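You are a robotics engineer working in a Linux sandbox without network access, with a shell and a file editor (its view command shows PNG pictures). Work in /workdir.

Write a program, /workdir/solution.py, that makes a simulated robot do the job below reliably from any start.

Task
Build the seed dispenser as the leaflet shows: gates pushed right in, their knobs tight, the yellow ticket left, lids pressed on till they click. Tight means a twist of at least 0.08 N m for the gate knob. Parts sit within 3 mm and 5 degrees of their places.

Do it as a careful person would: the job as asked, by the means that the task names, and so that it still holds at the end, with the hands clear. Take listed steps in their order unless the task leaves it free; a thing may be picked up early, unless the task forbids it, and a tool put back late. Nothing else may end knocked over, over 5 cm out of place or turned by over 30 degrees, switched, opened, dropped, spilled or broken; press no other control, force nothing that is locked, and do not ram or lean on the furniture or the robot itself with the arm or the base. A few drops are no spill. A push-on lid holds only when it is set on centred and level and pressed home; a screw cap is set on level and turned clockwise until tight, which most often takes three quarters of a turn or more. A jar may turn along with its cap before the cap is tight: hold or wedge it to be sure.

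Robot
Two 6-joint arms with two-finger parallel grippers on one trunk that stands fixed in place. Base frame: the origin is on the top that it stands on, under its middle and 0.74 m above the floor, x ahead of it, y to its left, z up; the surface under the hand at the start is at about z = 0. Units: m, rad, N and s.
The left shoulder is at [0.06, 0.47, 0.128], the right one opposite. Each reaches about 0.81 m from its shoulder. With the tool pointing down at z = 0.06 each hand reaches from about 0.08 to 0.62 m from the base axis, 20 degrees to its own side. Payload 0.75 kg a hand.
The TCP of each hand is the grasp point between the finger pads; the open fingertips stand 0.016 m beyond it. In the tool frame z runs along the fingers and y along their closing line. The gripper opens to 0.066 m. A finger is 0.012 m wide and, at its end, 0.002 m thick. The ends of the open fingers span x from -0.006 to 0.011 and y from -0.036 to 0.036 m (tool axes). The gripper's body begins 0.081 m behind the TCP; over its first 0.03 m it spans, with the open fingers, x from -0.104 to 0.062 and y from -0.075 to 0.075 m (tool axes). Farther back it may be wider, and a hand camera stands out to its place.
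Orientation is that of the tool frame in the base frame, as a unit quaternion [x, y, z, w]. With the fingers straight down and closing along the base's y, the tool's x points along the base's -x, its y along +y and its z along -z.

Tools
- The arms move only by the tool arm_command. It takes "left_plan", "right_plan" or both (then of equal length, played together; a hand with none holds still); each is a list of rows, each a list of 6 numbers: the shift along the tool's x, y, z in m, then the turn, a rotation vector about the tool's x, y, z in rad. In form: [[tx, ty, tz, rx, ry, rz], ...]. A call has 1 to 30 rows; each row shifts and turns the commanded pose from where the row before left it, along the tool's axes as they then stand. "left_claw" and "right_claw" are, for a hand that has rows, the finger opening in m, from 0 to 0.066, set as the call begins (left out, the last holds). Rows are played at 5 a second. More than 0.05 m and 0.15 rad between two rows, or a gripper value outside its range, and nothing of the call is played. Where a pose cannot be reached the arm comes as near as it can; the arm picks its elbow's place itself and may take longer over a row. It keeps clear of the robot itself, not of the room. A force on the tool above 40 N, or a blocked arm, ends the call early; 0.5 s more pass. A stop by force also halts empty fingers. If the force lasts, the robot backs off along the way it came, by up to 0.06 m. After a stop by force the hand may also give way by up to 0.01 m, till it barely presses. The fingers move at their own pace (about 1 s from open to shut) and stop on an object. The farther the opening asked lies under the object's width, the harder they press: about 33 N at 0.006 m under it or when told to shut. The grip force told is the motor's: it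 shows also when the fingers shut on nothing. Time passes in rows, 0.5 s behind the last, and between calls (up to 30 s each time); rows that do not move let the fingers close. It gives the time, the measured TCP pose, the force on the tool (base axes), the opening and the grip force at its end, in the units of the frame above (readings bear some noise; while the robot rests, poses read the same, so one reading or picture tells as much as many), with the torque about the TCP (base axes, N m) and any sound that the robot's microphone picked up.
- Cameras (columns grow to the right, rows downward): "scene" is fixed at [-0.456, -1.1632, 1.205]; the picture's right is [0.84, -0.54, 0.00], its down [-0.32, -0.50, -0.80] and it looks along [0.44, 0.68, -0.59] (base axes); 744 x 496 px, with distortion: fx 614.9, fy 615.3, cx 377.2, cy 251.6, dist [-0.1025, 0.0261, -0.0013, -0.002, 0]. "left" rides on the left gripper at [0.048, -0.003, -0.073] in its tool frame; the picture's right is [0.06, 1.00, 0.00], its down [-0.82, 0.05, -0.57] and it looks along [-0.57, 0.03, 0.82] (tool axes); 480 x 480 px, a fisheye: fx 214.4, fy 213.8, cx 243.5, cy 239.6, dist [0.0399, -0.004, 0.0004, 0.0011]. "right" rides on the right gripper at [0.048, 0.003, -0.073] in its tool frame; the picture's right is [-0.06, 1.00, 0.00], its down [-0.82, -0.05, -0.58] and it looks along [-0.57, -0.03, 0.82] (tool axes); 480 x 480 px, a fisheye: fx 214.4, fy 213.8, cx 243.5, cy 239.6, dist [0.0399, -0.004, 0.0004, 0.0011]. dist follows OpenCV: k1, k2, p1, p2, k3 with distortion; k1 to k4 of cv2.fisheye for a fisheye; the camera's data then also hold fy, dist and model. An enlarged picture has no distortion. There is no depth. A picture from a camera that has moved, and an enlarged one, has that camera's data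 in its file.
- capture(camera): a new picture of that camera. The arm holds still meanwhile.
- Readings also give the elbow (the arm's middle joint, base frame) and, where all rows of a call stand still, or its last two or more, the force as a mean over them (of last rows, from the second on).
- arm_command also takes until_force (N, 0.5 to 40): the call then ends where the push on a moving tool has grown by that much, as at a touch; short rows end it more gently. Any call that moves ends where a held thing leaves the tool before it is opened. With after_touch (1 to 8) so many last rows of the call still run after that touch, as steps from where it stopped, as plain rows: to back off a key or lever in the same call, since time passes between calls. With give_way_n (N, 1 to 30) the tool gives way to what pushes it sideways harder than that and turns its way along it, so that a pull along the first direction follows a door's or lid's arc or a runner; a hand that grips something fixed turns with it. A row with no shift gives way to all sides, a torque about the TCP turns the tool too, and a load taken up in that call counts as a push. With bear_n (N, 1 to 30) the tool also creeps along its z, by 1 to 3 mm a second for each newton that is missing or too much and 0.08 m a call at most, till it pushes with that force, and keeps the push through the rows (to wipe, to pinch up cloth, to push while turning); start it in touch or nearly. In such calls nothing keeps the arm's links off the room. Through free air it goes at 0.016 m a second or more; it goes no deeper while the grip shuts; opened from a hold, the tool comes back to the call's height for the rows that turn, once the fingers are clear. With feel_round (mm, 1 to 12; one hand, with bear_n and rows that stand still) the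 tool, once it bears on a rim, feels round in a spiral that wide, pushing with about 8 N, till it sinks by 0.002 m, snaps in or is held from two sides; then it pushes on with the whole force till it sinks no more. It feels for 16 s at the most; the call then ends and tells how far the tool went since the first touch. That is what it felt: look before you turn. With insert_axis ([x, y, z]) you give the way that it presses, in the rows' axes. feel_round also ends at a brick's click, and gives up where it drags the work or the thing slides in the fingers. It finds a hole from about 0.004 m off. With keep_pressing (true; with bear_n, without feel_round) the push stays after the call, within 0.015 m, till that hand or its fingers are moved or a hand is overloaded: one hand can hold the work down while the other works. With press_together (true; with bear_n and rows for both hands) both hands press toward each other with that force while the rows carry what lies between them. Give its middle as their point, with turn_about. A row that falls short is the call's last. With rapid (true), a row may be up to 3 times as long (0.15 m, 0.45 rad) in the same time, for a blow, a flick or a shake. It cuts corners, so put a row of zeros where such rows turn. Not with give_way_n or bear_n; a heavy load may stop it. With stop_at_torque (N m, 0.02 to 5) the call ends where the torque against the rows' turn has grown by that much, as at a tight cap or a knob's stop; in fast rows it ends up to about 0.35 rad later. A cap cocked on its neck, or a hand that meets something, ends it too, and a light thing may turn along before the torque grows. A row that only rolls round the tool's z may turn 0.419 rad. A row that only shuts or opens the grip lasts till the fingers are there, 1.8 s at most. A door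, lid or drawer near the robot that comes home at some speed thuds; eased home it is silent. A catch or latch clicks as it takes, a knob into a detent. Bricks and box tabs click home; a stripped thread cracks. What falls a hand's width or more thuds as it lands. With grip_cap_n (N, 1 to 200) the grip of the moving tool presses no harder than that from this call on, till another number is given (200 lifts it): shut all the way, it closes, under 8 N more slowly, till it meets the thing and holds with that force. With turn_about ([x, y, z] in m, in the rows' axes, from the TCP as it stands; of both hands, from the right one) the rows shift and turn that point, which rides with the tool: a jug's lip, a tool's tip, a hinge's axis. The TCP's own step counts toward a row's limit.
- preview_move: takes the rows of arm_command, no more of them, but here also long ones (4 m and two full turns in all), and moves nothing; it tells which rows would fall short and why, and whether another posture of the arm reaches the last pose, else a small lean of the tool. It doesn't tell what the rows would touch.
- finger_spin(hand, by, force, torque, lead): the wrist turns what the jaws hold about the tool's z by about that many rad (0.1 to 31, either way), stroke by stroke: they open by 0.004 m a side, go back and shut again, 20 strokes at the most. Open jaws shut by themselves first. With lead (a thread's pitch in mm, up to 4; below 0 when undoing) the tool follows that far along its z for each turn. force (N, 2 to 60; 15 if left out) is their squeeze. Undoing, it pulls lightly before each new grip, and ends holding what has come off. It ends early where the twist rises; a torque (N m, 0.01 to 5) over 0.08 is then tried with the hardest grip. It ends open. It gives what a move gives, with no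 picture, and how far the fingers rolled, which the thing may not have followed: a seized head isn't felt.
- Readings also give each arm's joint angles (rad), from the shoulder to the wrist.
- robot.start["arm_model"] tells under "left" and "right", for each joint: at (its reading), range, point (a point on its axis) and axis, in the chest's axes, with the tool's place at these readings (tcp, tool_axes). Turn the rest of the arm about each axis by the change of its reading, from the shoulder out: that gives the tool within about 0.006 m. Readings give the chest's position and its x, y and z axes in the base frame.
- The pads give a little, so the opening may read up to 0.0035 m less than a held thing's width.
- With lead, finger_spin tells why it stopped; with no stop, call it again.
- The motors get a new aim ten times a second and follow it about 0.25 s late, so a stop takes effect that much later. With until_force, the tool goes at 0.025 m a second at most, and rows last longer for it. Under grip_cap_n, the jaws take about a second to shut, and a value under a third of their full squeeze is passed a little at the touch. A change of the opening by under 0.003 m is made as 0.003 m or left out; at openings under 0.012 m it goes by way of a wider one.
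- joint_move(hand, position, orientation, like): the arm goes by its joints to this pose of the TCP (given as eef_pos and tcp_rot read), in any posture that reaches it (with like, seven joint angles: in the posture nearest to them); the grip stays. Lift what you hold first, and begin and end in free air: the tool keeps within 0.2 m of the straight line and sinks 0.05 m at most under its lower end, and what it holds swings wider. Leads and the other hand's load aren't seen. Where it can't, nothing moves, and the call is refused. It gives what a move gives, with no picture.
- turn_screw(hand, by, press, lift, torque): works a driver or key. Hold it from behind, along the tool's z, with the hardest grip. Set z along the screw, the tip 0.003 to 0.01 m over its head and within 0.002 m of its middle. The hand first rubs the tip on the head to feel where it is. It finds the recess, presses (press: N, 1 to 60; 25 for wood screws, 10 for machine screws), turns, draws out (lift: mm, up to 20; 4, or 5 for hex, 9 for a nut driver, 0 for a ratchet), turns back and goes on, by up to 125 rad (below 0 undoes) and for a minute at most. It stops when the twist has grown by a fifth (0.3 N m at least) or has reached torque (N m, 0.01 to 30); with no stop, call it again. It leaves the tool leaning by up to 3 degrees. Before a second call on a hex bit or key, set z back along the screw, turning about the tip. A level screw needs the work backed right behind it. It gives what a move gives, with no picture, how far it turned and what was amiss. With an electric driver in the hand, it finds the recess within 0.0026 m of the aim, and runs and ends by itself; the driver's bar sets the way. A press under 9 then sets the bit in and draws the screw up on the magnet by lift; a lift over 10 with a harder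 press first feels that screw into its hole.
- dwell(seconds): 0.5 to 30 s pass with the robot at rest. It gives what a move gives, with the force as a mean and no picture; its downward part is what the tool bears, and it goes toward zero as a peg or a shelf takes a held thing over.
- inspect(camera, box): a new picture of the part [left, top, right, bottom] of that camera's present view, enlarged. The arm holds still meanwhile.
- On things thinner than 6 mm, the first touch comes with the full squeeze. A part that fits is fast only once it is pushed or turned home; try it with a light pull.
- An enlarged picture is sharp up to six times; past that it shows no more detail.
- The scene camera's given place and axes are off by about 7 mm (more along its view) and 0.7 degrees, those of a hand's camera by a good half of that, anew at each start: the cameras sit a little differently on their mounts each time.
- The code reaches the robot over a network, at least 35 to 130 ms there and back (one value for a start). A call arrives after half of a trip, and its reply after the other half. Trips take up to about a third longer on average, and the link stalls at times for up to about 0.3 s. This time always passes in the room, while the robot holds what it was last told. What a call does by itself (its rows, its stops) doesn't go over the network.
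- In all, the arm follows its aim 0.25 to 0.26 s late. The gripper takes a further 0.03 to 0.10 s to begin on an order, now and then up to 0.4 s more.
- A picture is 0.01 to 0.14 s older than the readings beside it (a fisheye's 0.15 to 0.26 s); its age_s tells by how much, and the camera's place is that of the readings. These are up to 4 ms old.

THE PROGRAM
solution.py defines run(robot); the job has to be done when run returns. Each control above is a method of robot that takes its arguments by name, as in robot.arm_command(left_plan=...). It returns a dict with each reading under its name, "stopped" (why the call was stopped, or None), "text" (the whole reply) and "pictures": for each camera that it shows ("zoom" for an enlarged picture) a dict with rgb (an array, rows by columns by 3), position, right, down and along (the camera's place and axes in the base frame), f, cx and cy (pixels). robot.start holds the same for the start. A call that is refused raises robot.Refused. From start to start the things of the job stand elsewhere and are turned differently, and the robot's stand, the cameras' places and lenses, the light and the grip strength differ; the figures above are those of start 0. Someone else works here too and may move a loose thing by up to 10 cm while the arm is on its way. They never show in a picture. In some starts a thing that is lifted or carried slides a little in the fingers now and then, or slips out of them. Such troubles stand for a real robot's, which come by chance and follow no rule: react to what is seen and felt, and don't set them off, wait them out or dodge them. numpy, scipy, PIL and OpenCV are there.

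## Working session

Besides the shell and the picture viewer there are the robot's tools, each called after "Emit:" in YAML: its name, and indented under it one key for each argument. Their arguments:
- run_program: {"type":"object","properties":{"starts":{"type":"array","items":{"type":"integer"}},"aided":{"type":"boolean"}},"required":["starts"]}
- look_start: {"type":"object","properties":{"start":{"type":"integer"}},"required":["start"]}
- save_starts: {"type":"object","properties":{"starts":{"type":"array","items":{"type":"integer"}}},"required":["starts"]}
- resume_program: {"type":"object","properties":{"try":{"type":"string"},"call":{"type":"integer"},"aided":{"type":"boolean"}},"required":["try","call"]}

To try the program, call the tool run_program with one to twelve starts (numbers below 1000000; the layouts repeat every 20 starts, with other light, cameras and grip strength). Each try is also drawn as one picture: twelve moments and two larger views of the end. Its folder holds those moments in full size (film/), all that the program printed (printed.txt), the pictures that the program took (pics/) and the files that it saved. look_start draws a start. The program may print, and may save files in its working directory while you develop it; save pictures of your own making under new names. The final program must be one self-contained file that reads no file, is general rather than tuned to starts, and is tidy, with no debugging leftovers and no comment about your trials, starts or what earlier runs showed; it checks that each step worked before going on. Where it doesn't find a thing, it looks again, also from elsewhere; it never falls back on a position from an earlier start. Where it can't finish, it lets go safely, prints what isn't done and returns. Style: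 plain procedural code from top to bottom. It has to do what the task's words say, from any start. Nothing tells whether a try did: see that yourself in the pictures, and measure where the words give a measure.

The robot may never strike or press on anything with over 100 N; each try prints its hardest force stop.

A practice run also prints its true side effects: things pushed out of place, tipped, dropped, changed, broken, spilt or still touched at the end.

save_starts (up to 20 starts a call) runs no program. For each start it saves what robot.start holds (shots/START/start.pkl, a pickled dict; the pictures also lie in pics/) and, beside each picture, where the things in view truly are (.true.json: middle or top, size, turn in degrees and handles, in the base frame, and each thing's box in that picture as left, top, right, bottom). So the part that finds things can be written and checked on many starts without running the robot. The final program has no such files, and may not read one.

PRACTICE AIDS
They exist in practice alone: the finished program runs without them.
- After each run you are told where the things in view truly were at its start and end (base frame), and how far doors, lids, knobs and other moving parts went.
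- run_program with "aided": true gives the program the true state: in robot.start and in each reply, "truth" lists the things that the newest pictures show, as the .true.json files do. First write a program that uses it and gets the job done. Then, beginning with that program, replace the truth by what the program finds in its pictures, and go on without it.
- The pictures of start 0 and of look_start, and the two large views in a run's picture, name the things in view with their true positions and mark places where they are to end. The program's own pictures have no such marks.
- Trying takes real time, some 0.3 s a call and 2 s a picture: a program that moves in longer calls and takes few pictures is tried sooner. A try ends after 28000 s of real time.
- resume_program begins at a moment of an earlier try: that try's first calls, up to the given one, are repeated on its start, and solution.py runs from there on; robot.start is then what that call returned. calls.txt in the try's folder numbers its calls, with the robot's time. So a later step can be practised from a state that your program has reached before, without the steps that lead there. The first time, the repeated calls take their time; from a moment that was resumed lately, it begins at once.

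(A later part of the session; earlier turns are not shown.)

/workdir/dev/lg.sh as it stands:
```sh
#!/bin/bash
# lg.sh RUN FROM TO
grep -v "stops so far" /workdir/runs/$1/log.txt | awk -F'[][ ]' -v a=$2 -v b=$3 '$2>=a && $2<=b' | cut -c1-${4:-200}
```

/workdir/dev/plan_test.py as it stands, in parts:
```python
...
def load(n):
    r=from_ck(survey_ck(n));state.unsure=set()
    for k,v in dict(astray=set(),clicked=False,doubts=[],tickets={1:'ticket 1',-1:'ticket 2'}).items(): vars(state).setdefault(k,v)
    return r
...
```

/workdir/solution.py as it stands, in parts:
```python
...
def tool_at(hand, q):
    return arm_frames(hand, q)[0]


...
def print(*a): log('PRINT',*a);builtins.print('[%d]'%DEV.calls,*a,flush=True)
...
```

View /workdir/runs/035_start69/film.png

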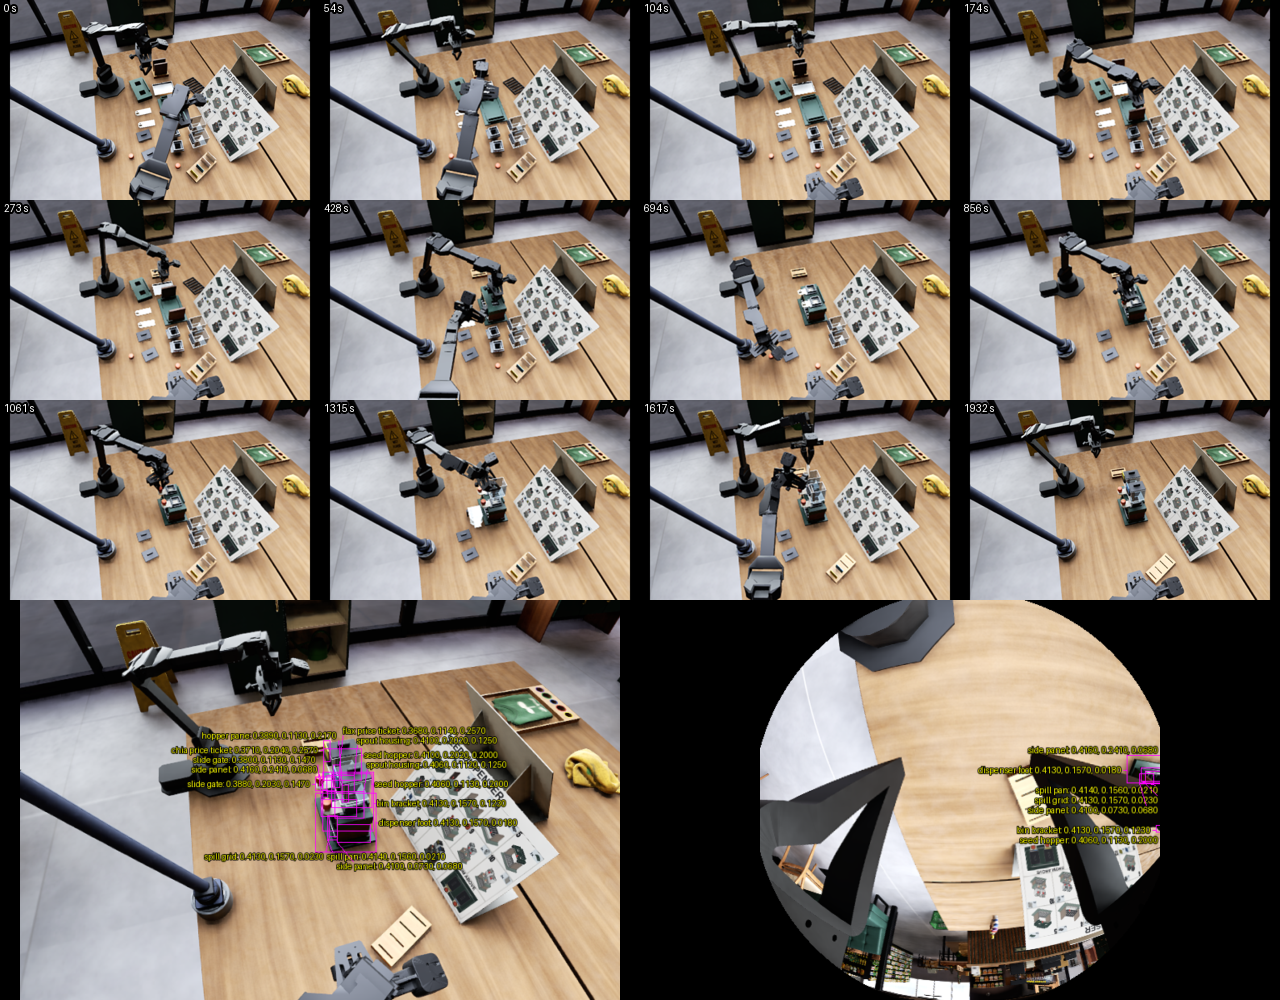

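```bash
cd /workdir && dev/lg.sh 035_start68 470 490 230 | grep -v accept; echo; dev/lg.sh 035_start61 670 690 230 | grep -v accept; echo; dev/lg.sh 035_start69 900 912 200;  dev/lg.sh 035_start69 1075 1105 200
```

```text
[470 573s]     mv go 39.2 aside [ 0.   2.1 -1.5] turn [ 0.2  0.1 -0. ] F [-5.2, 5.0, -0.1] M [-0.07, -0.17, -0.03] e [-0.4 -0.5  0.1 -0.1 -0.3  0.1] op 14.8
[470 573s] ENTER gate 2 True go 39.2 aside [ 0.   2.1 -1.5] turn [ 0.2  0.1 -0. ]
[470 573s] ENTER gate 2 True go 39.2 aside [ 0.   2.1 -1.5] turn [ 0.2  0.1 -0. ]
[471 574s]     mv go 38.7 aside [ 0.   1.6 -1.3] turn [ 0.3  0.2 -0.1] F [-3.7, 3.9, -2.3] M [0.05, 0.08, -0.02] e [ 0.  -1.1 -0.  -0.  -0.5  0.3] op 14.8
[473 574s]   LOOK gate 2 True go 39.0 aside [ 0.   0.9 -0. ] turn [ 0.  -1.6 -0. ]
[473 574s] ENTER gate 2 True go 39.0 aside [ 0.   0.9 -0. ] turn [ 0.  -1.6 -0. ]
[474 576s]     mv go 37.8 aside [ 0.  -1.5 -0.1] turn [-0.  -0.9  0.3] F [-4.4, 4.8, 0.2] M [-0.1, -0.23, 0.07] e [-0.2 -0.6  0.2  0.3 -0.3 -0.2] op 14.8
[475 577s]     mv go 30.4 aside [ 0.  -2.5 -0.1] turn [ 0.  -0.8  0.3] F [-5.0, 6.8, 1.6] M [-0.14, -0.28, 0.03] e [-0.4 -0.4  0.3  0.3 -0.5 -0.4] op 14.8
[476 578s]     mv go 25.5 aside [ 0.  -3.9 -0.2] turn [ 0.1 -0.4  0.6] F [-8.4, 8.6, 2.6] M [-0.14, -0.16, 0.15] e [-0.7 -0.4  0.4 -0.1 -0.9 -1.1] op 14.8
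[477 580s]     mv go 16.4 aside [ 0.  -4.  -0.3] turn [-0.  -0.4  0.5] F [-8.5, 8.4, 3.3] M [-0.07, -0.09, 0.15] e [-0.7 -0.2  0.1 -0.1 -0.5 -0.9] op 14.8
[478 581s]     mv go 5.7 aside [ 0.  -3.6 -0.3] turn [-0.  -0.4  0.2] F [-7.1, 8.4, 1.4] M [-0.12, -0.05, 0.1] e [-0.5 -0.4  0.4 -0.1 -0.7 -0.5] op 14.8
[479 582s]     mv go 1.4 aside [ 0.  -3.8 -0.2] turn [-0.  -0.4  0.2] F [-8.3, 8.0, 4.0] M [-0.05, -0.08, 0.07] e [-0.6 -0.2  0.1 -0.1 -0.6 -0.6] op 14.8
[480 583s]     mv go 0.2 aside [ 0.  -1.3  0.9] turn [ 0.2  0.  -0.4] F [-4.0, 3.7, -3.9] M [-0.07, 0.01, 0.02] e [-0.8 -2.3  1.2  0.  -1.3 -0.4] op 14.8
[481 584s]     mv go -2.0 aside [ 0.  -1.5  4.5] turn [-0.2 -0.  -0.4] F [-7.4, 5.8, -4.6] M [0.0, 0.16, 0.0] e [-0.9 -1.6  0.6 -0.2 -1.  -0.5] op 14.8
[482 585s]     mv go -2.2 aside [ 0.  -2.1  6. ] turn [-0.3 -0.  -0.4] F [-9.3, 7.0, -4.7] M [-0.01, 0.19, 0.09] e [-1.1 -1.4  0.5 -0.3 -1.1 -0.7] op 14.8
[483 586s]     mv go -2.2 aside [ 0.  -3.   7.1] turn [-0.4  0.1 -0.4] F [-8.0, 8.4, -5.4] M [0.01, 0.07, 0.06] e [-0.  -1.1  0.1 -0.1 -0.5  0.2] op 14.8
[485 586s]   NO MATCH #331 l ['spout 2'] (np.float64(0.08), 124)
[485 586s]   NO MATCH #333 r ['spout 2'] (np.float64(0.14), 309)
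[485 586s]   LOOK gate 2 True go -2.4 aside [ 0.  -2.6  6.9] turn [-0.5 -0.  -0.1]
[485 586s]   SITS gate 2 False (0.0015,) proud -2.4 go -2.4 aside [ 0.  -2.6  6.9] turn [-0.5 -0.  -0.1]
[485 586s] PRINT Trouble: the gate is stuck on its way in.
[485 586s] RECOVER {'left': (['gate 2'], 0.0148), 'right': ([], 0.0659)} set()
[485 586s] CHECKPOINT trouble call 485 real 1046 cpu 69
[486 588s]     mv go -2.4 aside [ 0.  -2.9  8.4] turn [-0.5  0.  -0.1] F [-7.2, 9.1, -4.6] M [0.01, 0.12, 0.01] e [-0.  -1.2  0.2 -0.  -0.8  0.2] op 14.8
[487 589s]     mv go -2.3 aside [ 0.  -3.   8.6] turn [-0.4  0.  -0.2] F [-7.8, 8.5, -4.9] M [-0.01, 0.08, 0.05] e [-0.  -1.2  0.3 -0.  -0.8  0.2] op 14.8
[490 592s] STEP gate -1
[490 592s] ENTER gate 2 False go -2.4 aside [ 0.  -3.1  8.8] turn [-0.4  0.  -0. ]

[674 926s]    > arm_command stopped in row 15 (left hand): the torque grew by the amount asked; the commanded pose is now the measured one
[674 929s]     roll 5.40 True go 1.1 aside [ 0. -0.  0.] turn [0. 0. 0.] Mz -0.07
[675 930s]     roll 0.03 False go 1.1 aside [ 0. -0.  0.] turn [0. 0. 0.] Mz 0.06
[676 931s]     roll 0.03 False go 1.1 aside [ 0. -0.  0.] turn [0. 0. 0.] Mz 0.1
[677 932s]     roll 0.03 False go 1.1 aside [ 0. -0.  0.] turn [0. 0. 0.] Mz 0.12
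[678 933s]     roll 0.03 False go 1.1 aside [ 0. -0.  0.] turn [0. 0. 0.] Mz 0.16
[679 933s]     roll 0.03 False go 1.1 aside [ 0. -0.  0.] turn [0. 0. 0.] Mz 0.14
[680 934s]     roll 0.03 False go 1.1 aside [ 0. -0.  0.] turn [0. 0. 0.] Mz 0.2
[687 941s]   LOOK knob 1 True go 0.1 aside [-0.1  0.2  0. ] turn [-0.1 -0.9  1.8]
[687 941s]   SITS knob 1 True () proud 0.3 go 0.1 aside [-0.1  0.2  0. ] turn [-0.1 -0.9  1.8]
[687 941s]   SITS gate 1 False () proud 7.4 go 7.0 aside [0.  0.6 0.3] turn [-0.  -0.  -1.2]
[687 941s] PRINT Trouble: the knob is not in its place.
[687 941s] RECOVER {'left': ([], 0.0423), 'right': ([], 0.0661)} set()
[687 941s] CHECKPOINT trouble call 687 real 1866 cpu 100

[902 1243s]   opening 57.3 grip 28.2
[904 1246s]   accept #466 l hopper 1 m=0.49 n=1125 d [ 0.2 -0.2  0.1 -0.1 -0.  -0.2] sd [3.9 1.8 1.5 1.  2.  1. ]
[904 1246s]   in hand [-0.2 -0.  -1.6  0.2  0.   0.1]
[904 1246s] CHECKPOINT holding hopper 1 call 904 real 2367 cpu 107
[905 1246s]    > arm_command stopped in row 5 (left hand): the held thing left the tool; the commanded pose is now the measured one
[905 1248s] PRINT Trouble: the left arm was stopped: stopped in row 5 (left hand): the held thing left the tool; the commanded pose is now the measured one.
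[905 1248s] RECOVER {'left': (['hopper 1'], 0.0025), 'right': ([], 0.066)} set()
[905 1248s] CHECKPOINT trouble call 905 real 2371 cpu 108
[907 1250s]     mv go -25.0 aside [-126.2 -102.6    0. ] turn [0.4 0.6 2.9] F [-1.0, 2.6, -2.1] M [-0.05, 0.0, -0.02] e [-0.  -1.1 -0.1 -0.3 -0.6  0. ] op 0.0
[908 1251s]     mv go -24.9 aside [-126.2 -102.6    0. ] turn [0.4 0.6 2.9] F [-0.9, 2.9, -1.4] M [-0.07, 0.02, -0.01] e [-0.  -1.1 -0.1 -0.3 -0.6  0. ] op 0.0
[1075 1518s]     mv go 72.3 aside [0.5 0.1 0. ] turn [0.  0.2 0. ] F [6.3, -5.9, 4.4] M [0.11, 0.05, -0.02] e [ 0.  -1.9  0.3  0.1 -0.5 -0.1] op 2.0
[1076 1518s]     mv go 71.9 aside [0.3 0.2 0. ] turn [-0.   0.2  0. ] F [6.8, -5.0, 3.7] M [0.13, 0.06, -0.04] e [ 0.1 -1.9  0.5  0.1 -0.6 -0.1] op 2.0
[1077 1519s]     mv go 68.2 aside [-0.1  0.4  0. ] turn [-0.   0.2  0. ] F [5.3, -5.2, 4.4] M [0.12, 0.06, -0.05] e [ 0.1 -1.8 -0.1  0.  -0.3  0.1] op 2.0
[1078 1520s]     mv go 68.2 aside [-0.2  0.5  0. ] turn [-0.   0.2  0. ] F [4.1, -3.0, 3.0] M [0.12, 0.07, -0.02] e [ 0.2 -1.7  0.1  0.  -0.5  0.1] op 2.0
[1078 1520s] ENTER pane 2 True go 68.2 aside [-0.2  0.5  0. ] turn [-0.   0.2  0. ]
[1078 1520s] ENTER pane 2 True go 68.2 aside [-0.2  0.5  0. ] turn [-0.   0.2  0. ]
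[1080 1520s]   accept #604 l foot m=0.38 n=2484 d [-0.3  0.3 -0.  -0.   0.   0. ] sd [0.6 0.6 0.3 0.1 0.1 0.2]
[1080 1520s]   accept #605 l hopper 2 m=0.50 n=1449 d [-0.1  0.1 -0.1 -0.   0.   0. ] sd [0.3 0.3 0.3 0.1 0.1 0.2]
[1080 1520s]   accept #606 r foot m=0.43 n=3288 d [-0.1 -0.2 -0.1 -0.   0.  -0. ] sd [0.4 0.4 0.2 0.1 0.1 0.1]
[1080 1520s]   accept #607 r hopper 2 m=0.46 n=1156 d [ 0.  -0.1 -0.1 -0.  -0.  -0.1] sd [0.2 0.2 0.2 0.1 0.1 0.1]
[1080 1520s]   accept #608 l pane 2 m=0.58 n=166 d [ 0.5  1.6 -0.1  1.  -0.4  0.2] sd [0.3 1.6 1.  1.2 0.3 0.3]
[1080 1520s]   accept #609 r pane 2 m=0.69 n=145 d [ 0.2 -1.  -0.1 -0.6  0.   0.2] sd [0.3 0.5 0.5 0.4 0.2 0.3]
[1080 1520s]   LOOK pane 2 True go 68.1 aside [0.3 1.1 0. ] turn [ 0.5 -0.2  0.2]
[1080 1520s] ENTER pane 2 True go 68.1 aside [0.3 1.1 0. ] turn [ 0.5 -0.2  0.2]
[1081 1522s]     mv go 68.5 aside [0.8 0.8 0. ] turn [ 0.4 -0.3  0.3] F [5.2, -3.3, 2.8] M [0.09, 0.1, -0.01] e [ 0.1 -1.8  0.4  0.4 -0.7 -0.2] op 2.0
[1082 1523s]     mv go 58.4 aside [1.6 0.3 0. ] turn [ 0.5 -0.2  0.4] F [5.6, -4.1, 4.0] M [0.09, 0.06, -0.05] e [ 0.1 -2.   0.5  0.4 -0.6 -0.3] op 2.0
[1083 1524s]     mv go 48.5 aside [1.6 0.3 0. ] turn [ 0.5 -0.2  0.5] F [6.0, -4.4, 4.2] M [0.11, 0.07, -0.02] e [ 0.  -1.9  0.3  0.5 -0.4 -0.2] op 2.0
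[1084 1526s]     mv go 40.1 aside [1.2 0.2 0. ] turn [ 0.5 -0.3  0.4] F [5.6, -4.1, 2.7] M [0.13, 0.07, -0.03] e [ 0.  -1.9  0.3  0.5 -0.5 -0.2] op 2.0
[1085 1527s]     mv go 32.0 aside [1.3 0.2 0. ] turn [ 0.4 -0.3  0.3] F [5.2, -3.9, 3.1] M [0.13, 0.06, -0.03] e [ 0.  -1.9  0.6  0.5 -0.7 -0.3] op 2.0
[1086 1528s]     mv go 22.3 aside [0.7 0.7 0. ] turn [ 0.5 -0.3  0.2] F [6.0, -5.1, 2.9] M [0.1, 0.02, -0.05] e [-0.  -1.8  0.3  0.5 -0.6 -0. ] op 2.0
[1087 1529s]     mv go 18.6 aside [1.  0.3 0. ] turn [ 0.4 -0.3  0.3] F [5.4, -3.4, 3.1] M [0.12, 0.05, -0.04] e [ 0.  -1.8  0.5  0.5 -0.6 -0.2] op 2.0
[1088 1530s]     mv go 17.1 aside [-0.4 -0.7  0. ] turn [0.1 0.  0.3] F [6.3, -3.8, 3.0] M [0.13, 0.04, -0.04] e [-0.2 -1.8  0.4  0.7 -0.4 -0.7] op 2.0
[1089 1531s]     mv go 17.2 aside [ 0.1 -0.8  0. ] turn [ 0.  -0.1  0.3] F [-2.6, 2.1, -1.7] M [0.13, 0.07, -0.04] e [ 0.  -0.8 -0.4  0.2 -0.4  0.2] op 2.0
[1091 1531s]   NO MATCH #610 l ['foot', 'pan'] (np.float64(0.26), 2232)
[1091 1531s]   accept #611 l hopper 2 m=0.38 n=1231 d [-0.2 -0.9 -0.   0.2  0.   0.1] sd [0.7 0.7 0.6 0.2 0.2 0.2]
[1091 1531s]   accept #612 r foot m=0.41 n=3060 d [ 0.  -0.1  0.1  0.2  0.1  0.1] sd [0.4 0.4 0.2 0.1 0.1 0.1]
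[1091 1531s]   accept #613 r hopper 2 m=0.47 n=1166 d [ 0.2 -0.4  0.2  0.5  0.   0. ] sd [0.2 0.2 0.2 0.1 0.1 0.1]
[1091 1531s]   accept #614 l pane 2 m=0.51 n=129 d [ 0.2  0.1  0.1  0.2 -0.   0. ] sd [0.2 0.3 0.2 0.3 0.2 0.2]
[1091 1531s]   accept #615 r pane 2 m=0.57 n=97 d [ 0.4 -0.7 -0.5  0.1 -0.1  0.1] sd [0.3 0.4 0.3 0.3 0.2 0.2]
[1091 1531s]   LOOK pane 2 True go 16.9 aside [ 0.5 -0.2  0. ] turn [ 0.1 -0.2  0.3]
[1091 1531s]   SITS pane 2 True (0.024250000000000004,) proud 17.0 go 16.9 aside [ 0.5 -0.2  0. ] turn [ 0.1 -0.2  0.3]
[1096 1536s]   accept #616 l foot m=0.31 n=2428 d [ 0.3  0.1 -0.2 -0.1  0.1  0. ] sd [0.9 0.9 0.4 0.2 0.2 0.2]
[1096 1536s]   accept #617 l hopper 2 m=0.42 n=1415 d [ 0.2  0.1 -0.1 -0.1  0.   0.1] sd [0.3 0.3 0.3 0.1 0.1 0.2]
[1096 1536s]   accept #618 r foot m=0.44 n=3176 d [-0.2  0.1 -0.2 -0.1 -0.  -0.1] sd [0.4 0.4 0.2 0.1 0.1 0.1]
[1096 1536s]   accept #619 r hopper 2 m=0.48 n=1173 d [-0.2  0.3 -0.1 -0.1 -0.  -0. ] sd [0.2 0.2 0.2 0.1 0.1 0.1]
[1096 1536s]   SHIFTED pane 2 [ 2.7  0.4 -2.9 -0.7  0.8 -0.1]
[1096 1536s]   accept #620 l pane 2 m=0.60 n=122 d [ 0.8 -0.  -0.7 -0.  -0.8  0.1] sd [0.9 0.9 1.6 1.  1.  1. ]
[1096 1536s]   accept #621 r pane 2 m=0.61 n=116 d [-0.8 -0.   0.7  0.1  0.6  0.2] sd [0.3 0.6 1.2 0.8 0.3 0.3]
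[1096 1536s]   LOOK pane 2 True go -3.0 aside [3.  0.5 0. ] turn [-0.6  0.4  0. ]
[1096 1536s]   SITS pane 2 False () proud -2.7 go -3.0 aside [3.  0.5 0. ] turn [-0.6  0.4  0. ]
[1096 1536s] PRINT Trouble: the pane is not in its place.
[1096 1536s] RECOVER {'left': ([], 0.013), 'right': ([], 0.0658)} set()
[1096 1536s] CHECKPOINT trouble call 1096 real 2874 cpu 164
[1104 1548s] STEP pane -1
[1104 1548s] PRINT Trouble: the fingers can't get at the pane.
[1104 1548s] RECOVER {'left': ([], 0.025), 'right': ([], 0.0658)} set()
[1104 1548s] CHECKPOINT trouble call 1104 real 2884 cpu 164
```

```bash
cd /workdir && cat > /tmp/w/mv.py <<'E'
import sys,pickle,numpy as np
sys.path.insert(0,'/workdir')
import solution as S
np.set_printoptions(precision=1,suppress=True,linewidth=200)
run,a,b=sys.argv[1],int(sys.argv[2]),int(sys.argv[3])
for c,h,q0,q,aim,F,M in pickle.load(open('/workdir/runs/%s/moves.pkl'%run,'rb')):
    if a<=c<=b:
        T=S.tool_at(h,q);A=S.tool_at(h,aim)
        print(c,h[0],'at',T[:3,3]*1e3,'aim-at',(A[:3,3]-T[:3,3])*1e3,'e',(aim-q)/S.DEG,'F',F,'q6 %.0f'%(q[5]/S.DEG))
E
python /tmp/w/mv.py 035_start61 665 690; echo; python /tmp/w/mv.py 035_start62 635 657; echo;  python /tmp/w/mv.py 035_start68 470 490
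```

```text
665 l at [362.8  57.5 175.3] aim-at [ 1.9 -0.7 13.2] e [-0.3 -0.5 -1.7  0.4  0.9 -0.7] F [-0.1, 0.2, -0.3] q6 -154
666 l at [362.8  57.5 175.4] aim-at [ 1.9 -0.7 13.1] e [-0.3 -0.5 -1.7  0.4  0.9 -0.7] F [0.0, 0.6, -0.7] q6 -154
667 l at [363.4  56.9 175.5] aim-at [-0.2 -0.7  9.8] e [-0.1 -0.4 -1.1  0.4  0.8 -0.4] F [2.2, -3.1, 1.9] q6 -154
668 l at [362.   57.3 170.2] aim-at [-0.9 -1.2 11.8] e [ 0.1 -0.4 -1.6  0.3  1.2 -0.3] F [2.7, -3.4, 1.6] q6 -154
670 l at [360.8  57.9 172.2] aim-at [ 0.6 -2.3 12.9] e [-0.  -0.2 -2.1  0.3  1.2 -0.2] F [-4.1, 5.2, -2.4] q6 155
671 l at [360.5  57.6 173. ] aim-at [ 0.9 -2.  12.1] e [-0.1 -0.2 -1.9  0.3  1.1 -0.2] F [-1.0, 0.7, -0.4] q6 155
672 l at [360.5  57.6 173. ] aim-at [ 0.9 -2.  12.1] e [-0.1 -0.2 -1.9  0.3  1.1 -0.2] F [-1.2, 1.6, -0.7] q6 155
673 l at [360.9  57.2 175.1] aim-at [ 3.5 -1.5 10. ] e [-0.3  0.2 -2.2  0.3  1.1 -0.5] F [-5.2, 6.6, -3.2] q6 155
681 l at [356.   60.6 172.9] aim-at [-1.   0.8 10.9] e [ 0.  -0.9 -0.5  0.1  0.6 -0.7] F [3.0, -4.9, -1.3] q6 67
682 l at [356.5  61.1 176.9] aim-at [3.  0.5 6.9] e [-0.3 -0.3 -0.9 -0.1  0.3 -0.8] F [-1.9, 1.0, -3.8] q6 66
683 l at [353.2  62.4 177.2] aim-at [-0.6  2.4 10.1] e [-0.1 -0.9 -0.4 -0.1  0.8 -0.1] F [2.7, -5.9, -0.9] q6 66
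684 l at [353.1  64.8 178.5] aim-at [-0.5  0.   8.9] e [ 0.  -0.8 -0.4  0.1  0.2 -0.9] F [1.4, -1.1, -2.0] q6 67
685 l at [353.1  64.9 178.7] aim-at [-0.5 -0.1  8.7] e [ 0.  -0.7 -0.4  0.1  0.2 -0.9] F [1.0, -2.7, -1.0] q6 67
686 l at [352.2  67.6 231. ] aim-at [ 1.4 -1.5 -1.7] e [-0.1  0.9 -1.3  0.1  0.7 -0.7] F [-4.8, 5.7, -3.7] q6 67
689 l at [348.7  71.3 227.6] aim-at [-0.9  1.  10.3] e [-0.  -0.9 -0.4  0.1  0.2 -0.1] F [-3.1, 3.8, -2.1] q6 66
690 l at [347.9  71.7 228.1] aim-at [-0.1  0.6  9.8] e [-0.  -0.9 -0.4 -0.  -0.1  0. ] F [-1.4, 1.8, -1.0] q6 66

635 l at [354.1  57.6 176.2] aim-at [2.7 0.1 7. ] e [-0.3 -0.6 -0.4  0.2 -0.2  0.3] F [1.1, -1.4, 1.6] q6 154
636 l at [354.4  57.7 176.3] aim-at [5.4 0.  6.9] e [-0.6 -0.1 -1.1  0.2  0.1  0.3] F [-2.3, 3.7, -1.4] q6 154
648 l at [355.7  57.8 177.1] aim-at [ 0.6 -1.3 10.4] e [ 0.1 -0.9 -0.4 -0.1 -0.3 -0.7] F [1.5, -2.9, -1.4] q6 48
649 l at [358.9  57.4 184.5] aim-at [ 1.8 -0.9  3. ] e [-0.1 -0.2 -0.3 -0.1 -0.3 -1.3] F [-5.1, 6.7, -5.1] q6 49
650 l at [361.2  57.6 187.8] aim-at [ 2.8 -1.1 -0.3] e [-0.1  0.1 -0.1 -0.1 -0.6 -1.5] F [-7.1, 8.7, -4.8] q6 48
651 l at [361.7  57.3 188. ] aim-at [ 4.5 -0.8 -0.5] e [-0.3  0.3 -0.4 -0.1 -0.6 -1.6] F [-7.5, 7.4, -4.1] q6 48
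652 l at [363.2  57.1 190.3] aim-at [-0.5 -1.7  8.7] e [ 0.1 -0.9 -0.1  0.3 -0.5 -0.9] F [-3.0, 5.3, -6.2] q6 50
653 l at [363.8  56.1 191.6] aim-at [-1.2 -0.7  7.4] e [ 0.  -0.9  0.2  0.3 -0.4 -0.8] F [1.9, -1.2, 0.4] q6 49
654 l at [363.3  55.7 191.9] aim-at [-0.6 -0.3  7.1] e [ 0.  -0.9  0.2  0.1 -0.4 -0.8] F [1.0, -0.1, -1.0] q6 49
655 l at [361.1  58.5 243.3] aim-at [ 0.8 -0.7 -3. ] e [-0.1  0.4 -0.1  0.2 -0.  -0.8] F [-4.7, 6.7, -4.6] q6 50

470 l at [325.   67.9 151.9] aim-at [3.  1.7 4. ] e [-0.4 -0.5  0.1 -0.1 -0.3  0.1] F [-5.2, 5.0, -0.1] q6 59
471 l at [325.5  67.4 152.1] aim-at [ 0.6 -1.1  9.7] e [ 0.  -1.1 -0.  -0.  -0.5  0.3] F [-3.7, 3.9, -2.3] q6 59
474 l at [327.1  64.9 152.4] aim-at [ 0.4 -0.1  3.9] e [-0.2 -0.6  0.2  0.3 -0.3 -0.2] F [-4.4, 4.8, 0.2] q6 59
475 l at [334.4  64.  152.5] aim-at [2.1 0.9 2.4] e [-0.4 -0.4  0.3  0.3 -0.5 -0.4] F [-5.0, 6.8, 1.6] q6 58
476 l at [339.5  62.5 152.6] aim-at [6.1 2.6 1.8] e [-0.7 -0.4  0.4 -0.1 -0.9 -1.1] F [-8.4, 8.6, 2.6] q6 58
477 l at [348.6  62.6 152.5] aim-at [6.  2.6 1.4] e [-0.7 -0.2  0.1 -0.1 -0.5 -0.9] F [-8.5, 8.4, 3.3] q6 57
478 l at [359.3  63.3 152.6] aim-at [4.3 2.2 1.4] e [-0.5 -0.4  0.4 -0.1 -0.7 -0.5] F [-7.1, 8.4, 1.4] q6 56
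479 l at [363.6  63.2 152.7] aim-at [5.7 2.4 1.1] e [-0.6 -0.2  0.1 -0.1 -0.6 -0.6] F [-8.3, 8.0, 4.0] q6 56
480 l at [364.9  65.9 154.1] aim-at [ 4.8  4.8 14.3] e [-0.8 -2.3  1.2  0.  -1.3 -0.4] F [-4.0, 3.7, -3.9] q6 55
481 l at [367.   65.9 157.6] aim-at [ 7.2  4.8 10.9] e [-0.9 -1.6  0.6 -0.2 -1.  -0.5] F [-7.4, 5.8, -4.6] q6 54
482 l at [367.2  65.3 159.1] aim-at [9.1 5.4 9.4] e [-1.1 -1.4  0.5 -0.3 -1.1 -0.7] F [-9.3, 7.0, -4.7] q6 54
483 l at [367.3  64.4 160.3] aim-at [ 0.9 -0.3  9.6] e [-0.  -1.1  0.1 -0.1 -0.5  0.2] F [-8.0, 8.4, -5.4] q6 54
486 l at [367.2  64.1 161.9] aim-at [ 1.  -0.8  9.3] e [-0.  -1.2  0.2 -0.  -0.8  0.2] F [-7.2, 9.1, -4.6] q6 54
487 l at [367.2  64.  162.1] aim-at [ 1.  -0.7  9.1] e [-0.  -1.2  0.3 -0.  -0.8  0.2] F [-7.8, 8.5, -4.9] q6 54
488 r at [229.4 -25.8 240.5] aim-at [-0.9  1.4  8.4] e [-0.  -0.6 -0.5 -0.4 -0.4  0.1] F [-0.7, -1.3, 0.0] q6 107
489 r at [229.5 -25.8 240.6] aim-at [-1.   1.4  8.4] e [-0.  -0.6 -0.4 -0.4 -0.4  0.1] F [-0.8, -1.7, 0.2] q6 107
490 r at [202.6 -50.1 256.1] aim-at [-0.7 -3.2  9.3] e [ 0.4 -1.1  0.1 -0.5  0.8  0.4] F [0.5, 4.4, -0.5] q6 103
```

```bash
cd /workdir && cat dev/rec.sh; dev/rec.sh 035_start69 60 170 | cut -c1-220; dev/rec.sh 035_start69 900 940 | cut -c1-220; dev/rec.sh 035_start65 240 310 | cut -c1-220
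```

```text
#!/bin/bash
# rec.sh RUN FROM TO : recovery digest
/workdir/dev/lg.sh $1 ${2:-0} ${3:-9999} 400 | grep "PRINT Tr\|FOUND\|TRUTH\|GRASP\|PUT\|MAKE\|CHECKPOINT done\|  opening" | sed -e 's/PRINT Trouble://; s/ [0-9]*s\]/]/; s/  */ /g; s/\. / /g; s/\.\]/]/g; s/CHECKPOINT//; s/call.*//; s/, .size.: [^]]*\]//; s/centre/c/; s/ grip [0-9.]*$//' | tr -d "'{}" | cut -c1-${4:-150}
[66] GRASP left panel 2 grip [ 0 0 99] yaw 0 tilt 10 [431 465 6 0 -0 -2]
[75] opening 11.2
[76] the left arm was stopped: stopped in row 8 (left hand): the held thing left the tool; the commanded pose is now the measured one.
[91] FOUND panel 2 [429 468 7 1 -0 -3]
[91] GRASP left panel 2 grip [ 0 0 99] yaw 0 tilt 10 [429 468 7 1 -0 -3]
[101] opening 11.2
[133]  done panel -1 
[134] GRASP left panel 1 grip [ 0 0 98] yaw 0 tilt 0 [432 513 6 0 -0 -3]
[146] opening 11.2
[147] the left arm was stopped: stopped in row 7 (left hand): the held thing left the tool; the commanded pose is now the measured one.
[162] FOUND panel 1 [429 517 11 1 -0 -4]
[162] GRASP left panel 1 grip [ 0 0 98] yaw 0 tilt 0 [429 517 11 1 -0 -4]
[902] opening 57.3
[905] the left arm was stopped: stopped in row 5 (left hand): the held thing left the tool; the commanded pose is now the measured one.
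[921] FOUND hopper 1 [297 60 28 -90 -0 -3]
[921] GRASP left hopper 2 grip [ 0 0 105] yaw 0 tilt 50 [488 -20 -0 0 -0 -1]
[933] opening 57.3
[246]  done grid 0 
[247] GRASP left bracket grip [ 0 0 24] yaw 0 tilt 10 [248 344 0 0 0 -2]
[249] the bracket is not where it was.
[261] FOUND bracket [310 405 0 0 -0 -3]
[261] GRASP left bracket grip [ 0 0 24] yaw 0 tilt 10 [310 405 0 0 -0 -3]
[271] opening 52.8
[274] the left arm was stopped: stopped in row 4 (left hand): the held thing left the tool; the commanded pose is now the measured one.
[289] FOUND bracket [299 405 0 0 -0 -4]
[289] GRASP left bracket grip [ 0 0 24] yaw 0 tilt 10 [299 405 0 0 -0 -4]
[299] opening 52.8
```

```bash
cd /workdir && grep -l "left the tool" runs/*/log.txt | while read f; do r=$(dirname $f); grep -n "PRINT.*left the tool\|doesn't show in the hand" $f | while IFS=: read n rest; do part=$(head -n $n $f | grep "GRASP" | tail -1 | cut -d' ' -f1,4-6); found=$(tail -n +$n $f | grep -m1 "FOUND" | cut -c1-90); echo "$(basename $r) $(echo $rest | cut -c1-12) | $part | $found"; done; done
```

```text
030_start6 [740 1063s]  | [727 left hopper 1 | 
030_start9 [111 138s] P | [98 left panel 1 | 
032_start15 [422 562s] P | [409 left gate 2 | 
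032_start16 [366 446s] P | [353 left spout 2 | 
032_start17 [280 386s] P | [262 left spout 2 | 
032_start18 [339 452s] P | [326 left spout 1 | 
032_start19 [120 153s] P | [105 left panel 1 | 
032_start20 [153 190s] P | [142 left pan grip | 
032_start23 [276 347s] P | [262 left spout 2 | 
033_start47 [194 248s] P | [181 left grid grip | [206 262s] FOUND grid [617. 248.  -0.  -0.  -0.   5.]
033_start47 [315 402s] P | [300 left spout 1 | [327 428s] FOUND spout 1 [410. -24.  16.   1.  74. -68.]
034_start1 [185 215s] P | [172 left bracket grip | [200 236s] FOUND bracket [243. 315.  -0.   0.  -0. -25.]
034_start6 [260 349s] P | [247 left spout 2 | [276 389s] FOUND spout 2 [ 363. -135.   17.   74.    0.  -42.]
035_start65 [274 353s] P | [261 left bracket grip | [289 375s] FOUND bracket [299. 405.   0.   0.  -0.  -4.]
035_start69 [76 96s] PRI | [66 left panel 2 | [91 118s] FOUND panel 2 [429. 468.   7.   1.  -0.  -3.]
035_start69 [147 190s] P | [134 left panel 1 | [162 214s] FOUND panel 1 [429. 517.  11.   1.  -0.  -4.]
035_start69 [905 1248s]  | [892 left hopper 1 | [921 1292s] FOUND hopper 1 [297.  60.  28. -90.  -0.  -3.]
```

```bash
cd /workdir && cat dev/ph.py dev/x1.py; for r in 1 2 3 5 6; do echo == $r; dev/rec.sh 034_start$r 0 9999 170 | grep -n "hopper" | head -24; done
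```

```text
import sys,pickle,glob
sys.path.insert(0,'/workdir');sys.path.insert(0,'/workdir/dev')
import numpy as np
import solution as S
def ph(run,call):
    if isinstance(run,int): run='%03d_*'%run
    st,rep,v=pickle.load(open(glob.glob('/workdir/runs/%s/ph/%d.pkl'%(run,call))[0],'rb'))
    vars(S.state).update(st);S.state.reply=rep;S.refresh()
    return S.prepare(v)
def ob(run,call,name):
    v=ph(run,call);return [v,S.inv(S.where(v['hand']+' camera'))@S.where(name)]
import sys;sys.path.insert(0,'/workdir/dev')
from ph import *
from PIL import Image
ims=[]
for a in sys.argv[1:]:
    run,c=a.split(':');v=ph(run,int(c));ims.append((255*(v['rgb']/255)**.8).astype(np.uint8)[::-1,::-1])
while len(ims)%4 and len(ims)>4: ims.append(ims[0]*0)
Image.fromarray(np.vstack([np.hstack(ims[i:i+4]) for i in range(0,len(ims),4)])).save('/tmp/a.png')
== 1
37:[446] GRASP right hopper 1 grip [ 0 0 103] yaw 0 tilt 0 [ 475 -142 0 0 -0 -6]
38:[448] the hopper is not where it was.
39:[458] FOUND hopper 1 [ 517 -174 -0 0 -0 -2]
40:[459] TRUTH hopper 1 [ 512 -174 57] [c: [0.511, -0.173, 0.058], yaw: -92.0, tilt: 0]
41:[459] GRASP right hopper 1 grip [ 0 0 104] yaw 0 tilt 10 [ 517 -174 -0 0 -0 -2]
43:[480] forced drop of hopper 1.
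44:[497] FOUND hopper 1 [ 600 -182 48 -46 -74 137]
45:[498] TRUTH hopper 1 [ 601 -240 54] [c: [0.489, -0.25, 0.037], yaw: -86.0, tilt: 2]
46:[498] GRASP right hopper 2 grip [ 0 0 105] yaw 0 tilt 30 [496 -49 0 0 -0 -1]
47:[500] the hopper is not where it was.
48:[511] FOUND hopper 2 [493 -19 0 0 -0 30]
49:[512] TRUTH hopper 2 [489 -21 58] [c: [0.487, -0.02, 0.058], yaw: -59.0, tilt: 0]
50:[512] GRASP right hopper 2 grip [ 8 -28 107] yaw 0 tilt 30 [493 -19 0 0 -0 30]
52:[533] forced drop of hopper 2.
53:[546] FOUND hopper 2 [ 561 -199 29 -90 0 26]
54:[547] TRUTH hopper 2 [ 531 -150 29] [c: [0.53, -0.149, 0.029], yaw: -62.0, tilt: 90]
55:[547] GRASP right hopper 1 grip [ 8 28 107] yaw -180 tilt 40 [ 601 -182 48 -46 -74 137]
56:[560] the fingers missed the hopper.
57:[568] GRASP right hopper 1 grip [ 8 28 107] yaw -180 tilt 40 [ 601 -183 48 -45 -74 136]
58:[579] the fingers missed the hopper.
59:[587] GRASP right hopper 1 grip [ 8 28 107] yaw -180 tilt 40 [ 601 -183 48 -44 -74 136]
60:[597] the fingers missed the hopper.
== 2
36:[421] GRASP right hopper 1 grip [ 0 0 103] yaw 0 tilt 0 [ 472 -144 0 0 -0 10]
38:[442] forced drop of hopper 1.
39:[465] FOUND hopper 1 [ 602 -161 50 -74 -79 169]
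40:[466] TRUTH hopper 1 [ 608 -219 49] [c: [0.513, -0.27, 0.037], yaw: -77.0, tilt: 0]
41:[467] GRASP left hopper 2 grip [ 0 0 105] yaw 0 tilt 50 [458 -61 0 0 -0 -3]
42:[469] the hopper is not where it was.
43:[482] FOUND hopper 2 [448 -56 0 0 -0 -1]
44:[483] TRUTH hopper 2 [443 -56 58] [c: [0.444, -0.054, 0.058], yaw: -91.0, tilt: 0]
45:[483] GRASP right hopper 2 grip [ 0 0 104] yaw 0 tilt 10 [448 -56 0 0 -0 -1]
48:[526] FOUND hopper 2 [ 485 -228 30 0 -79 -19]
49:[527] TRUTH hopper 2 [ 431 -210 36] [c: [0.432, -0.207, 0.036], yaw: -108.0, tilt: 79]
50:[527] GRASP right hopper 2 grip [ 0 0 105] yaw -180 tilt 40 [ 485 -228 30 0 -79 -19]
51:[529] the hopper is not where it was.
52:[541] FOUND hopper 2 [ 484 -227 30 1 -79 -20]
53:[542] TRUTH hopper 2 [ 430 -209 37] [c: [0.432, -0.207, 0.036], yaw: -108.0, tilt: 79]
54:[542] GRASP right hopper 2 grip [ 0 0 105] yaw -180 tilt 40 [ 484 -227 30 1 -79 -20]
55:[544] the hopper is not where it was.
56:[556] FOUND hopper 2 [ 485 -227 30 2 -79 -20]
57:[557] TRUTH hopper 2 [ 430 -209 37] [c: [0.432, -0.207, 0.036], yaw: -108.0, tilt: 79]
58:[557] GRASP right hopper 2 grip [ 0 0 105] yaw -180 tilt 40 [ 485 -227 30 2 -79 -20]
59:[561] the hopper is not where it was.
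60:[573] FOUND hopper 2 [ 484 -227 30 1 -79 -20]
61:[574] TRUTH hopper 2 [ 429 -209 37] [c: [0.432, -0.207, 0.036], yaw: -108.0, tilt: 79]
62:[574] GRASP right hopper 2 grip [ 0 0 105] yaw -180 tilt 40 [ 484 -227 30 1 -79 -20]
== 3
32:[415] GRASP right hopper 1 grip [ 0 0 104] yaw 0 tilt 10 [ 513 -155 0 0 -0 -14]
34:[434] forced drop of hopper 1.
35:[447] FOUND hopper 1 [ 521 -152 0 0 -0 -14]
36:[448] TRUTH hopper 1 [ 517 -151 58] [c: [0.515, -0.148, 0.058], yaw: -104.0, tilt: 0]
37:[448] GRASP right hopper 1 grip [ 0 0 104] yaw 0 tilt 10 [ 521 -152 0 0 -0 -14]
39:[460] PUT right hopper 1 [325 -0 0 0 0 0]
40:[472] GRASP left hopper 1 grip [ 0 0 105] yaw 0 tilt 40 [325 1 0 0 -0 -0]
42:[512]  done hopper -1 
43:[513] GRASP right hopper 2 grip [ 36 0 107] yaw 90 tilt 40 [525 -58 -0 0 -0 -18]
45:[534] forced drop of hopper 2.
46:[566] FOUND hopper 2 [ 634 -276 48 -92 7 -3]
47:[567] TRUTH hopper 2 [ 632 -219 46] [c: [0.526, -0.249, 0.037], yaw: -92.0, tilt: 4]
48:[567] GRASP right hopper 2 grip [-44 0 96] yaw 117 tilt 90 [ 634 -276 48 -92 7 -3]
49:[570] the hopper is not where it was.
50:[592] FOUND hopper 2 [ 618 -156 49 -95 -82 -175]
51:[593] TRUTH hopper 2 [ 619 -214 43] [c: [0.526, -0.249, 0.037], yaw: -92.0, tilt: 4]
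52:[593] GRASP right hopper 2 grip [ 8 28 107] yaw -180 tilt 40 [ 618 -156 49 -95 -82 -175]
53:[605] the fingers missed the hopper.
54:[613] GRASP right hopper 2 grip [ 8 28 107] yaw -180 tilt 40 [ 619 -156 47 -95 -83 -174]
55:[624] the fingers missed the hopper.
56:[632] GRASP right hopper 2 grip [ 8 28 107] yaw -180 tilt 40 [ 619 -156 47 -95 -83 -174]
57:[642] the fingers missed the hopper.
58:[650] GRASP right hopper 2 grip [ 8 28 107] yaw -180 tilt 40 [ 619 -157 47 -95 -83 -175]
59:[654] the hopper is not where it was.
== 5
32:[409] GRASP right hopper 1 grip [ 0 0 104] yaw 0 tilt 10 [ 489 -153 0 0 -0 2]
34:[430] forced drop of hopper 1.
35:[447] FOUND hopper 1 [ 488 -163 30 -0 -79 -1]
36:[448] TRUTH hopper 1 [ 431 -162 36] [c: [0.431, -0.166, 0.036], yaw: -91.0, tilt: 79]
37:[448] GRASP right hopper 2 grip [ 0 0 104] yaw 0 tilt 20 [494 -59 0 0 -0 2]
39:[466] forced drop of hopper 2.
40:[479] FOUND hopper 2 [513 -54 29 -90 0 83]
41:[480] TRUTH hopper 2 [455 -52 29] [c: [0.457, -0.056, 0.029], yaw: -107.0, tilt: 90]
42:[480] GRASP right hopper 1 grip [ 0 0 105] yaw -180 tilt 40 [ 488 -163 30 -0 -79 -1]
43:[483] the hopper is not where it was.
44:[495] FOUND hopper 1 [ 573 -305 42 34 -72 -123]
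45:[496] TRUTH hopper 1 [ 573 -248 52] [c: [0.511, -0.251, 0.037], yaw: -95.0, tilt: 2]
46:[496] MAKE ROOM hopper 1
47:[496] no hand can take the hopper.
48:[525] FOUND hopper 1 [ 569 -319 36 -94 70 -7]
49:[526] TRUTH hopper 1 [ 570 -261 39] [c: [0.511, -0.251, 0.037], yaw: -95.0, tilt: 2]
50:[532] FOUND hopper 2 [513 -55 30 -90 -0 83]
51:[533] TRUTH hopper 2 [455 -52 30] [c: [0.457, -0.056, 0.029], yaw: -107.0, tilt: 90]
52:[533] GRASP right hopper 1 grip [-44 0 96] yaw 0 tilt 90 [ 571 -318 38 -94 70 -6]
53:[544] the fingers missed the hopper.
54:[552] GRASP right hopper 1 grip [-44 0 96] yaw 0 tilt 90 [ 570 -321 38 -94 69 -6]
55:[556] the hopper is not where it was.
56:[594] FOUND hopper 1 [ 482 -183 30 1 -79 -7]
57:[595] TRUTH hopper 1 [ 425 -176 37] [c: [0.426, -0.18, 0.036], yaw: -97.0, tilt: 79]
== 6
36:[418] GRASP right hopper 1 grip [ 0 0 103] yaw 0 tilt 0 [ 468 -167 0 0 -0 18]
38:[437] forced drop of hopper 1.
39:[474] FOUND hopper 1 [ 268 -200 114 180 0 -149]
40:[475] TRUTH hopper 1 [ 272 -197 57] []
41:[475] GRASP right hopper 2 grip [ 0 0 104] yaw 0 tilt 20 [496 -66 0 0 -0 8]
43:[494] forced drop of hopper 2.
44:[572] FOUND hopper 2 [ 579 -330 32 66 -70 -155]
45:[573] TRUTH hopper 2 [ 577 -272 35] [c: [0.518, -0.27, 0.037], yaw: -86.0, tilt: 2]
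46:[573] GRASP right hopper 1 grip [ 0 0 101] yaw 0 tilt 140 [ 266 -201 116 180 -0 -147]
48:[580] GRASP right hopper 1 grip [ 0 0 101] yaw 0 tilt 140 [ 266 -201 116 180 -0 -147]
49:[582] the hopper is not where it was.
50:[593] FOUND hopper 1 [ 269 -205 114 -180 1 -127]
51:[594] TRUTH hopper 1 [ 272 -201 56] [c: [0.272, -0.201, 0.058], yaw: -37.0, tilt: 180]
52:[594] GRASP right hopper 1 grip [ 0 0 101] yaw 0 tilt 140 [ 269 -205 114 -180 1 -127]
53:[596] the hopper is not where it was.
54:[607] FOUND hopper 1 [ 269 -205 114 -180 0 -128]
55:[608] TRUTH hopper 1 [ 272 -201 57] [c: [0.272, -0.201, 0.058], yaw: -37.0, tilt: 180]
56:[608] GRASP right hopper 1 grip [ 0 0 101] yaw 0 tilt 140 [ 269 -205 114 -180 0 -128]
57:[610] the hopper is not where it was.
58:[621] FOUND hopper 1 [ 269 -205 115 -180 0 -128]
59:[622] TRUTH hopper 1 [ 272 -201 57] [c: [0.272, -0.201, 0.058], yaw: -37.0, tilt: 180]
60:[622] GRASP right hopper 1 grip [ 0 0 101] yaw 0 tilt 140 [ 269 -205 115 -180 0 -128]
61:[624] the hopper is not where it was.
```

```bash
cd /workdir && dev/lg.sh 034_start2 527 530 200;  dev/lg.sh 034_start6 580 583 200; dev/lg.sh 034_start5 480 484 200; python dev/x1.py 034_start2:529 034_start2:544 034_start6:582 034_start6:596 034_start5:483 034_start1:500 034_start1:497 034_start2:469
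```

```text
[527 845s]    > capture taken
[527 845s] TRUTH hopper 2 [ 431. -210.   36.] [{'centre': [0.432, -0.207, 0.036], 'size': [0.058, 0.085, 0.115], 'yaw': -108.0, 'tilt': 79}]
[527 845s] STEP hopper -1
[527 845s]   PLAN hopper 1 9.7 right grip [  8.  28. 107.] yaw -180 tilt 40 False cpu 189
[527 845s]   PLAN hopper 2 8.0 right grip [  0.   0. 105.] yaw -180 tilt 40 False cpu 190
[527 845s] GRASP right hopper 2 grip [  0.   0. 105.] yaw -180 tilt 40 [ 485. -228.   30.    0.  -79.  -19.]
[529 851s]   NO MATCH #636 r ['hopper 2'] (np.float64(0.28), 1482)
[529 851s] PRINT Trouble: the hopper is not where it was.
[529 851s] RECOVER {'left': ([], 0.0658), 'right': ([], 0.066)} {'hopper 2'}
[529 851s] CHECKPOINT trouble call 529 real 1439 cpu 190
[580 1090s] STEP hopper -1
[580 1090s]   PLAN hopper 1 12.9 right grip [  0.   0. 101.] yaw 0 tilt 140 False cpu 290
[580 1090s]   PLAN hopper 2 inf cpu 291
[580 1090s] GRASP right hopper 1 grip [  0.   0. 101.] yaw 0 tilt 140 [ 266. -201.  116.  180.   -0. -147.]
[582 1094s]   NO MATCH #1040 r ['hopper 1'] (np.float64(0.08), 1439)
[582 1094s] PRINT Trouble: the hopper is not where it was.
[582 1094s] RECOVER {'left': ([], 0.0658), 'right': ([], 0.0653)} {'hopper 1'}
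[582 1094s] CHECKPOINT trouble call 582 real 1857 cpu 291
[480 704s]    > capture taken
[480 704s] TRUTH hopper 2 [455. -52.  29.] [{'centre': [0.457, -0.056, 0.029], 'size': [0.058, 0.085, 0.115], 'yaw': -107.0, 'tilt': 90}]
[480 704s] STEP hopper -1
[480 704s]   PLAN hopper 1 7.6 right grip [  0.   0. 105.] yaw -180 tilt 40 False cpu 130
[480 704s]   PLAN hopper 2 inf cpu 131
[480 704s] GRASP right hopper 1 grip [  0.   0. 105.] yaw -180 tilt 40 [ 488. -163.   30.   -0.  -79.   -1.]
[483 714s]   NO MATCH #438 r ['hopper 1'] (np.float64(0.08), 1484)
[483 714s] PRINT Trouble: the hopper is not where it was.
[483 714s] RECOVER {'left': ([], 0.0657), 'right': ([], 0.0657)} {'hopper 1'}
[483 714s] CHECKPOINT trouble call 483 real 1189 cpu 131
```

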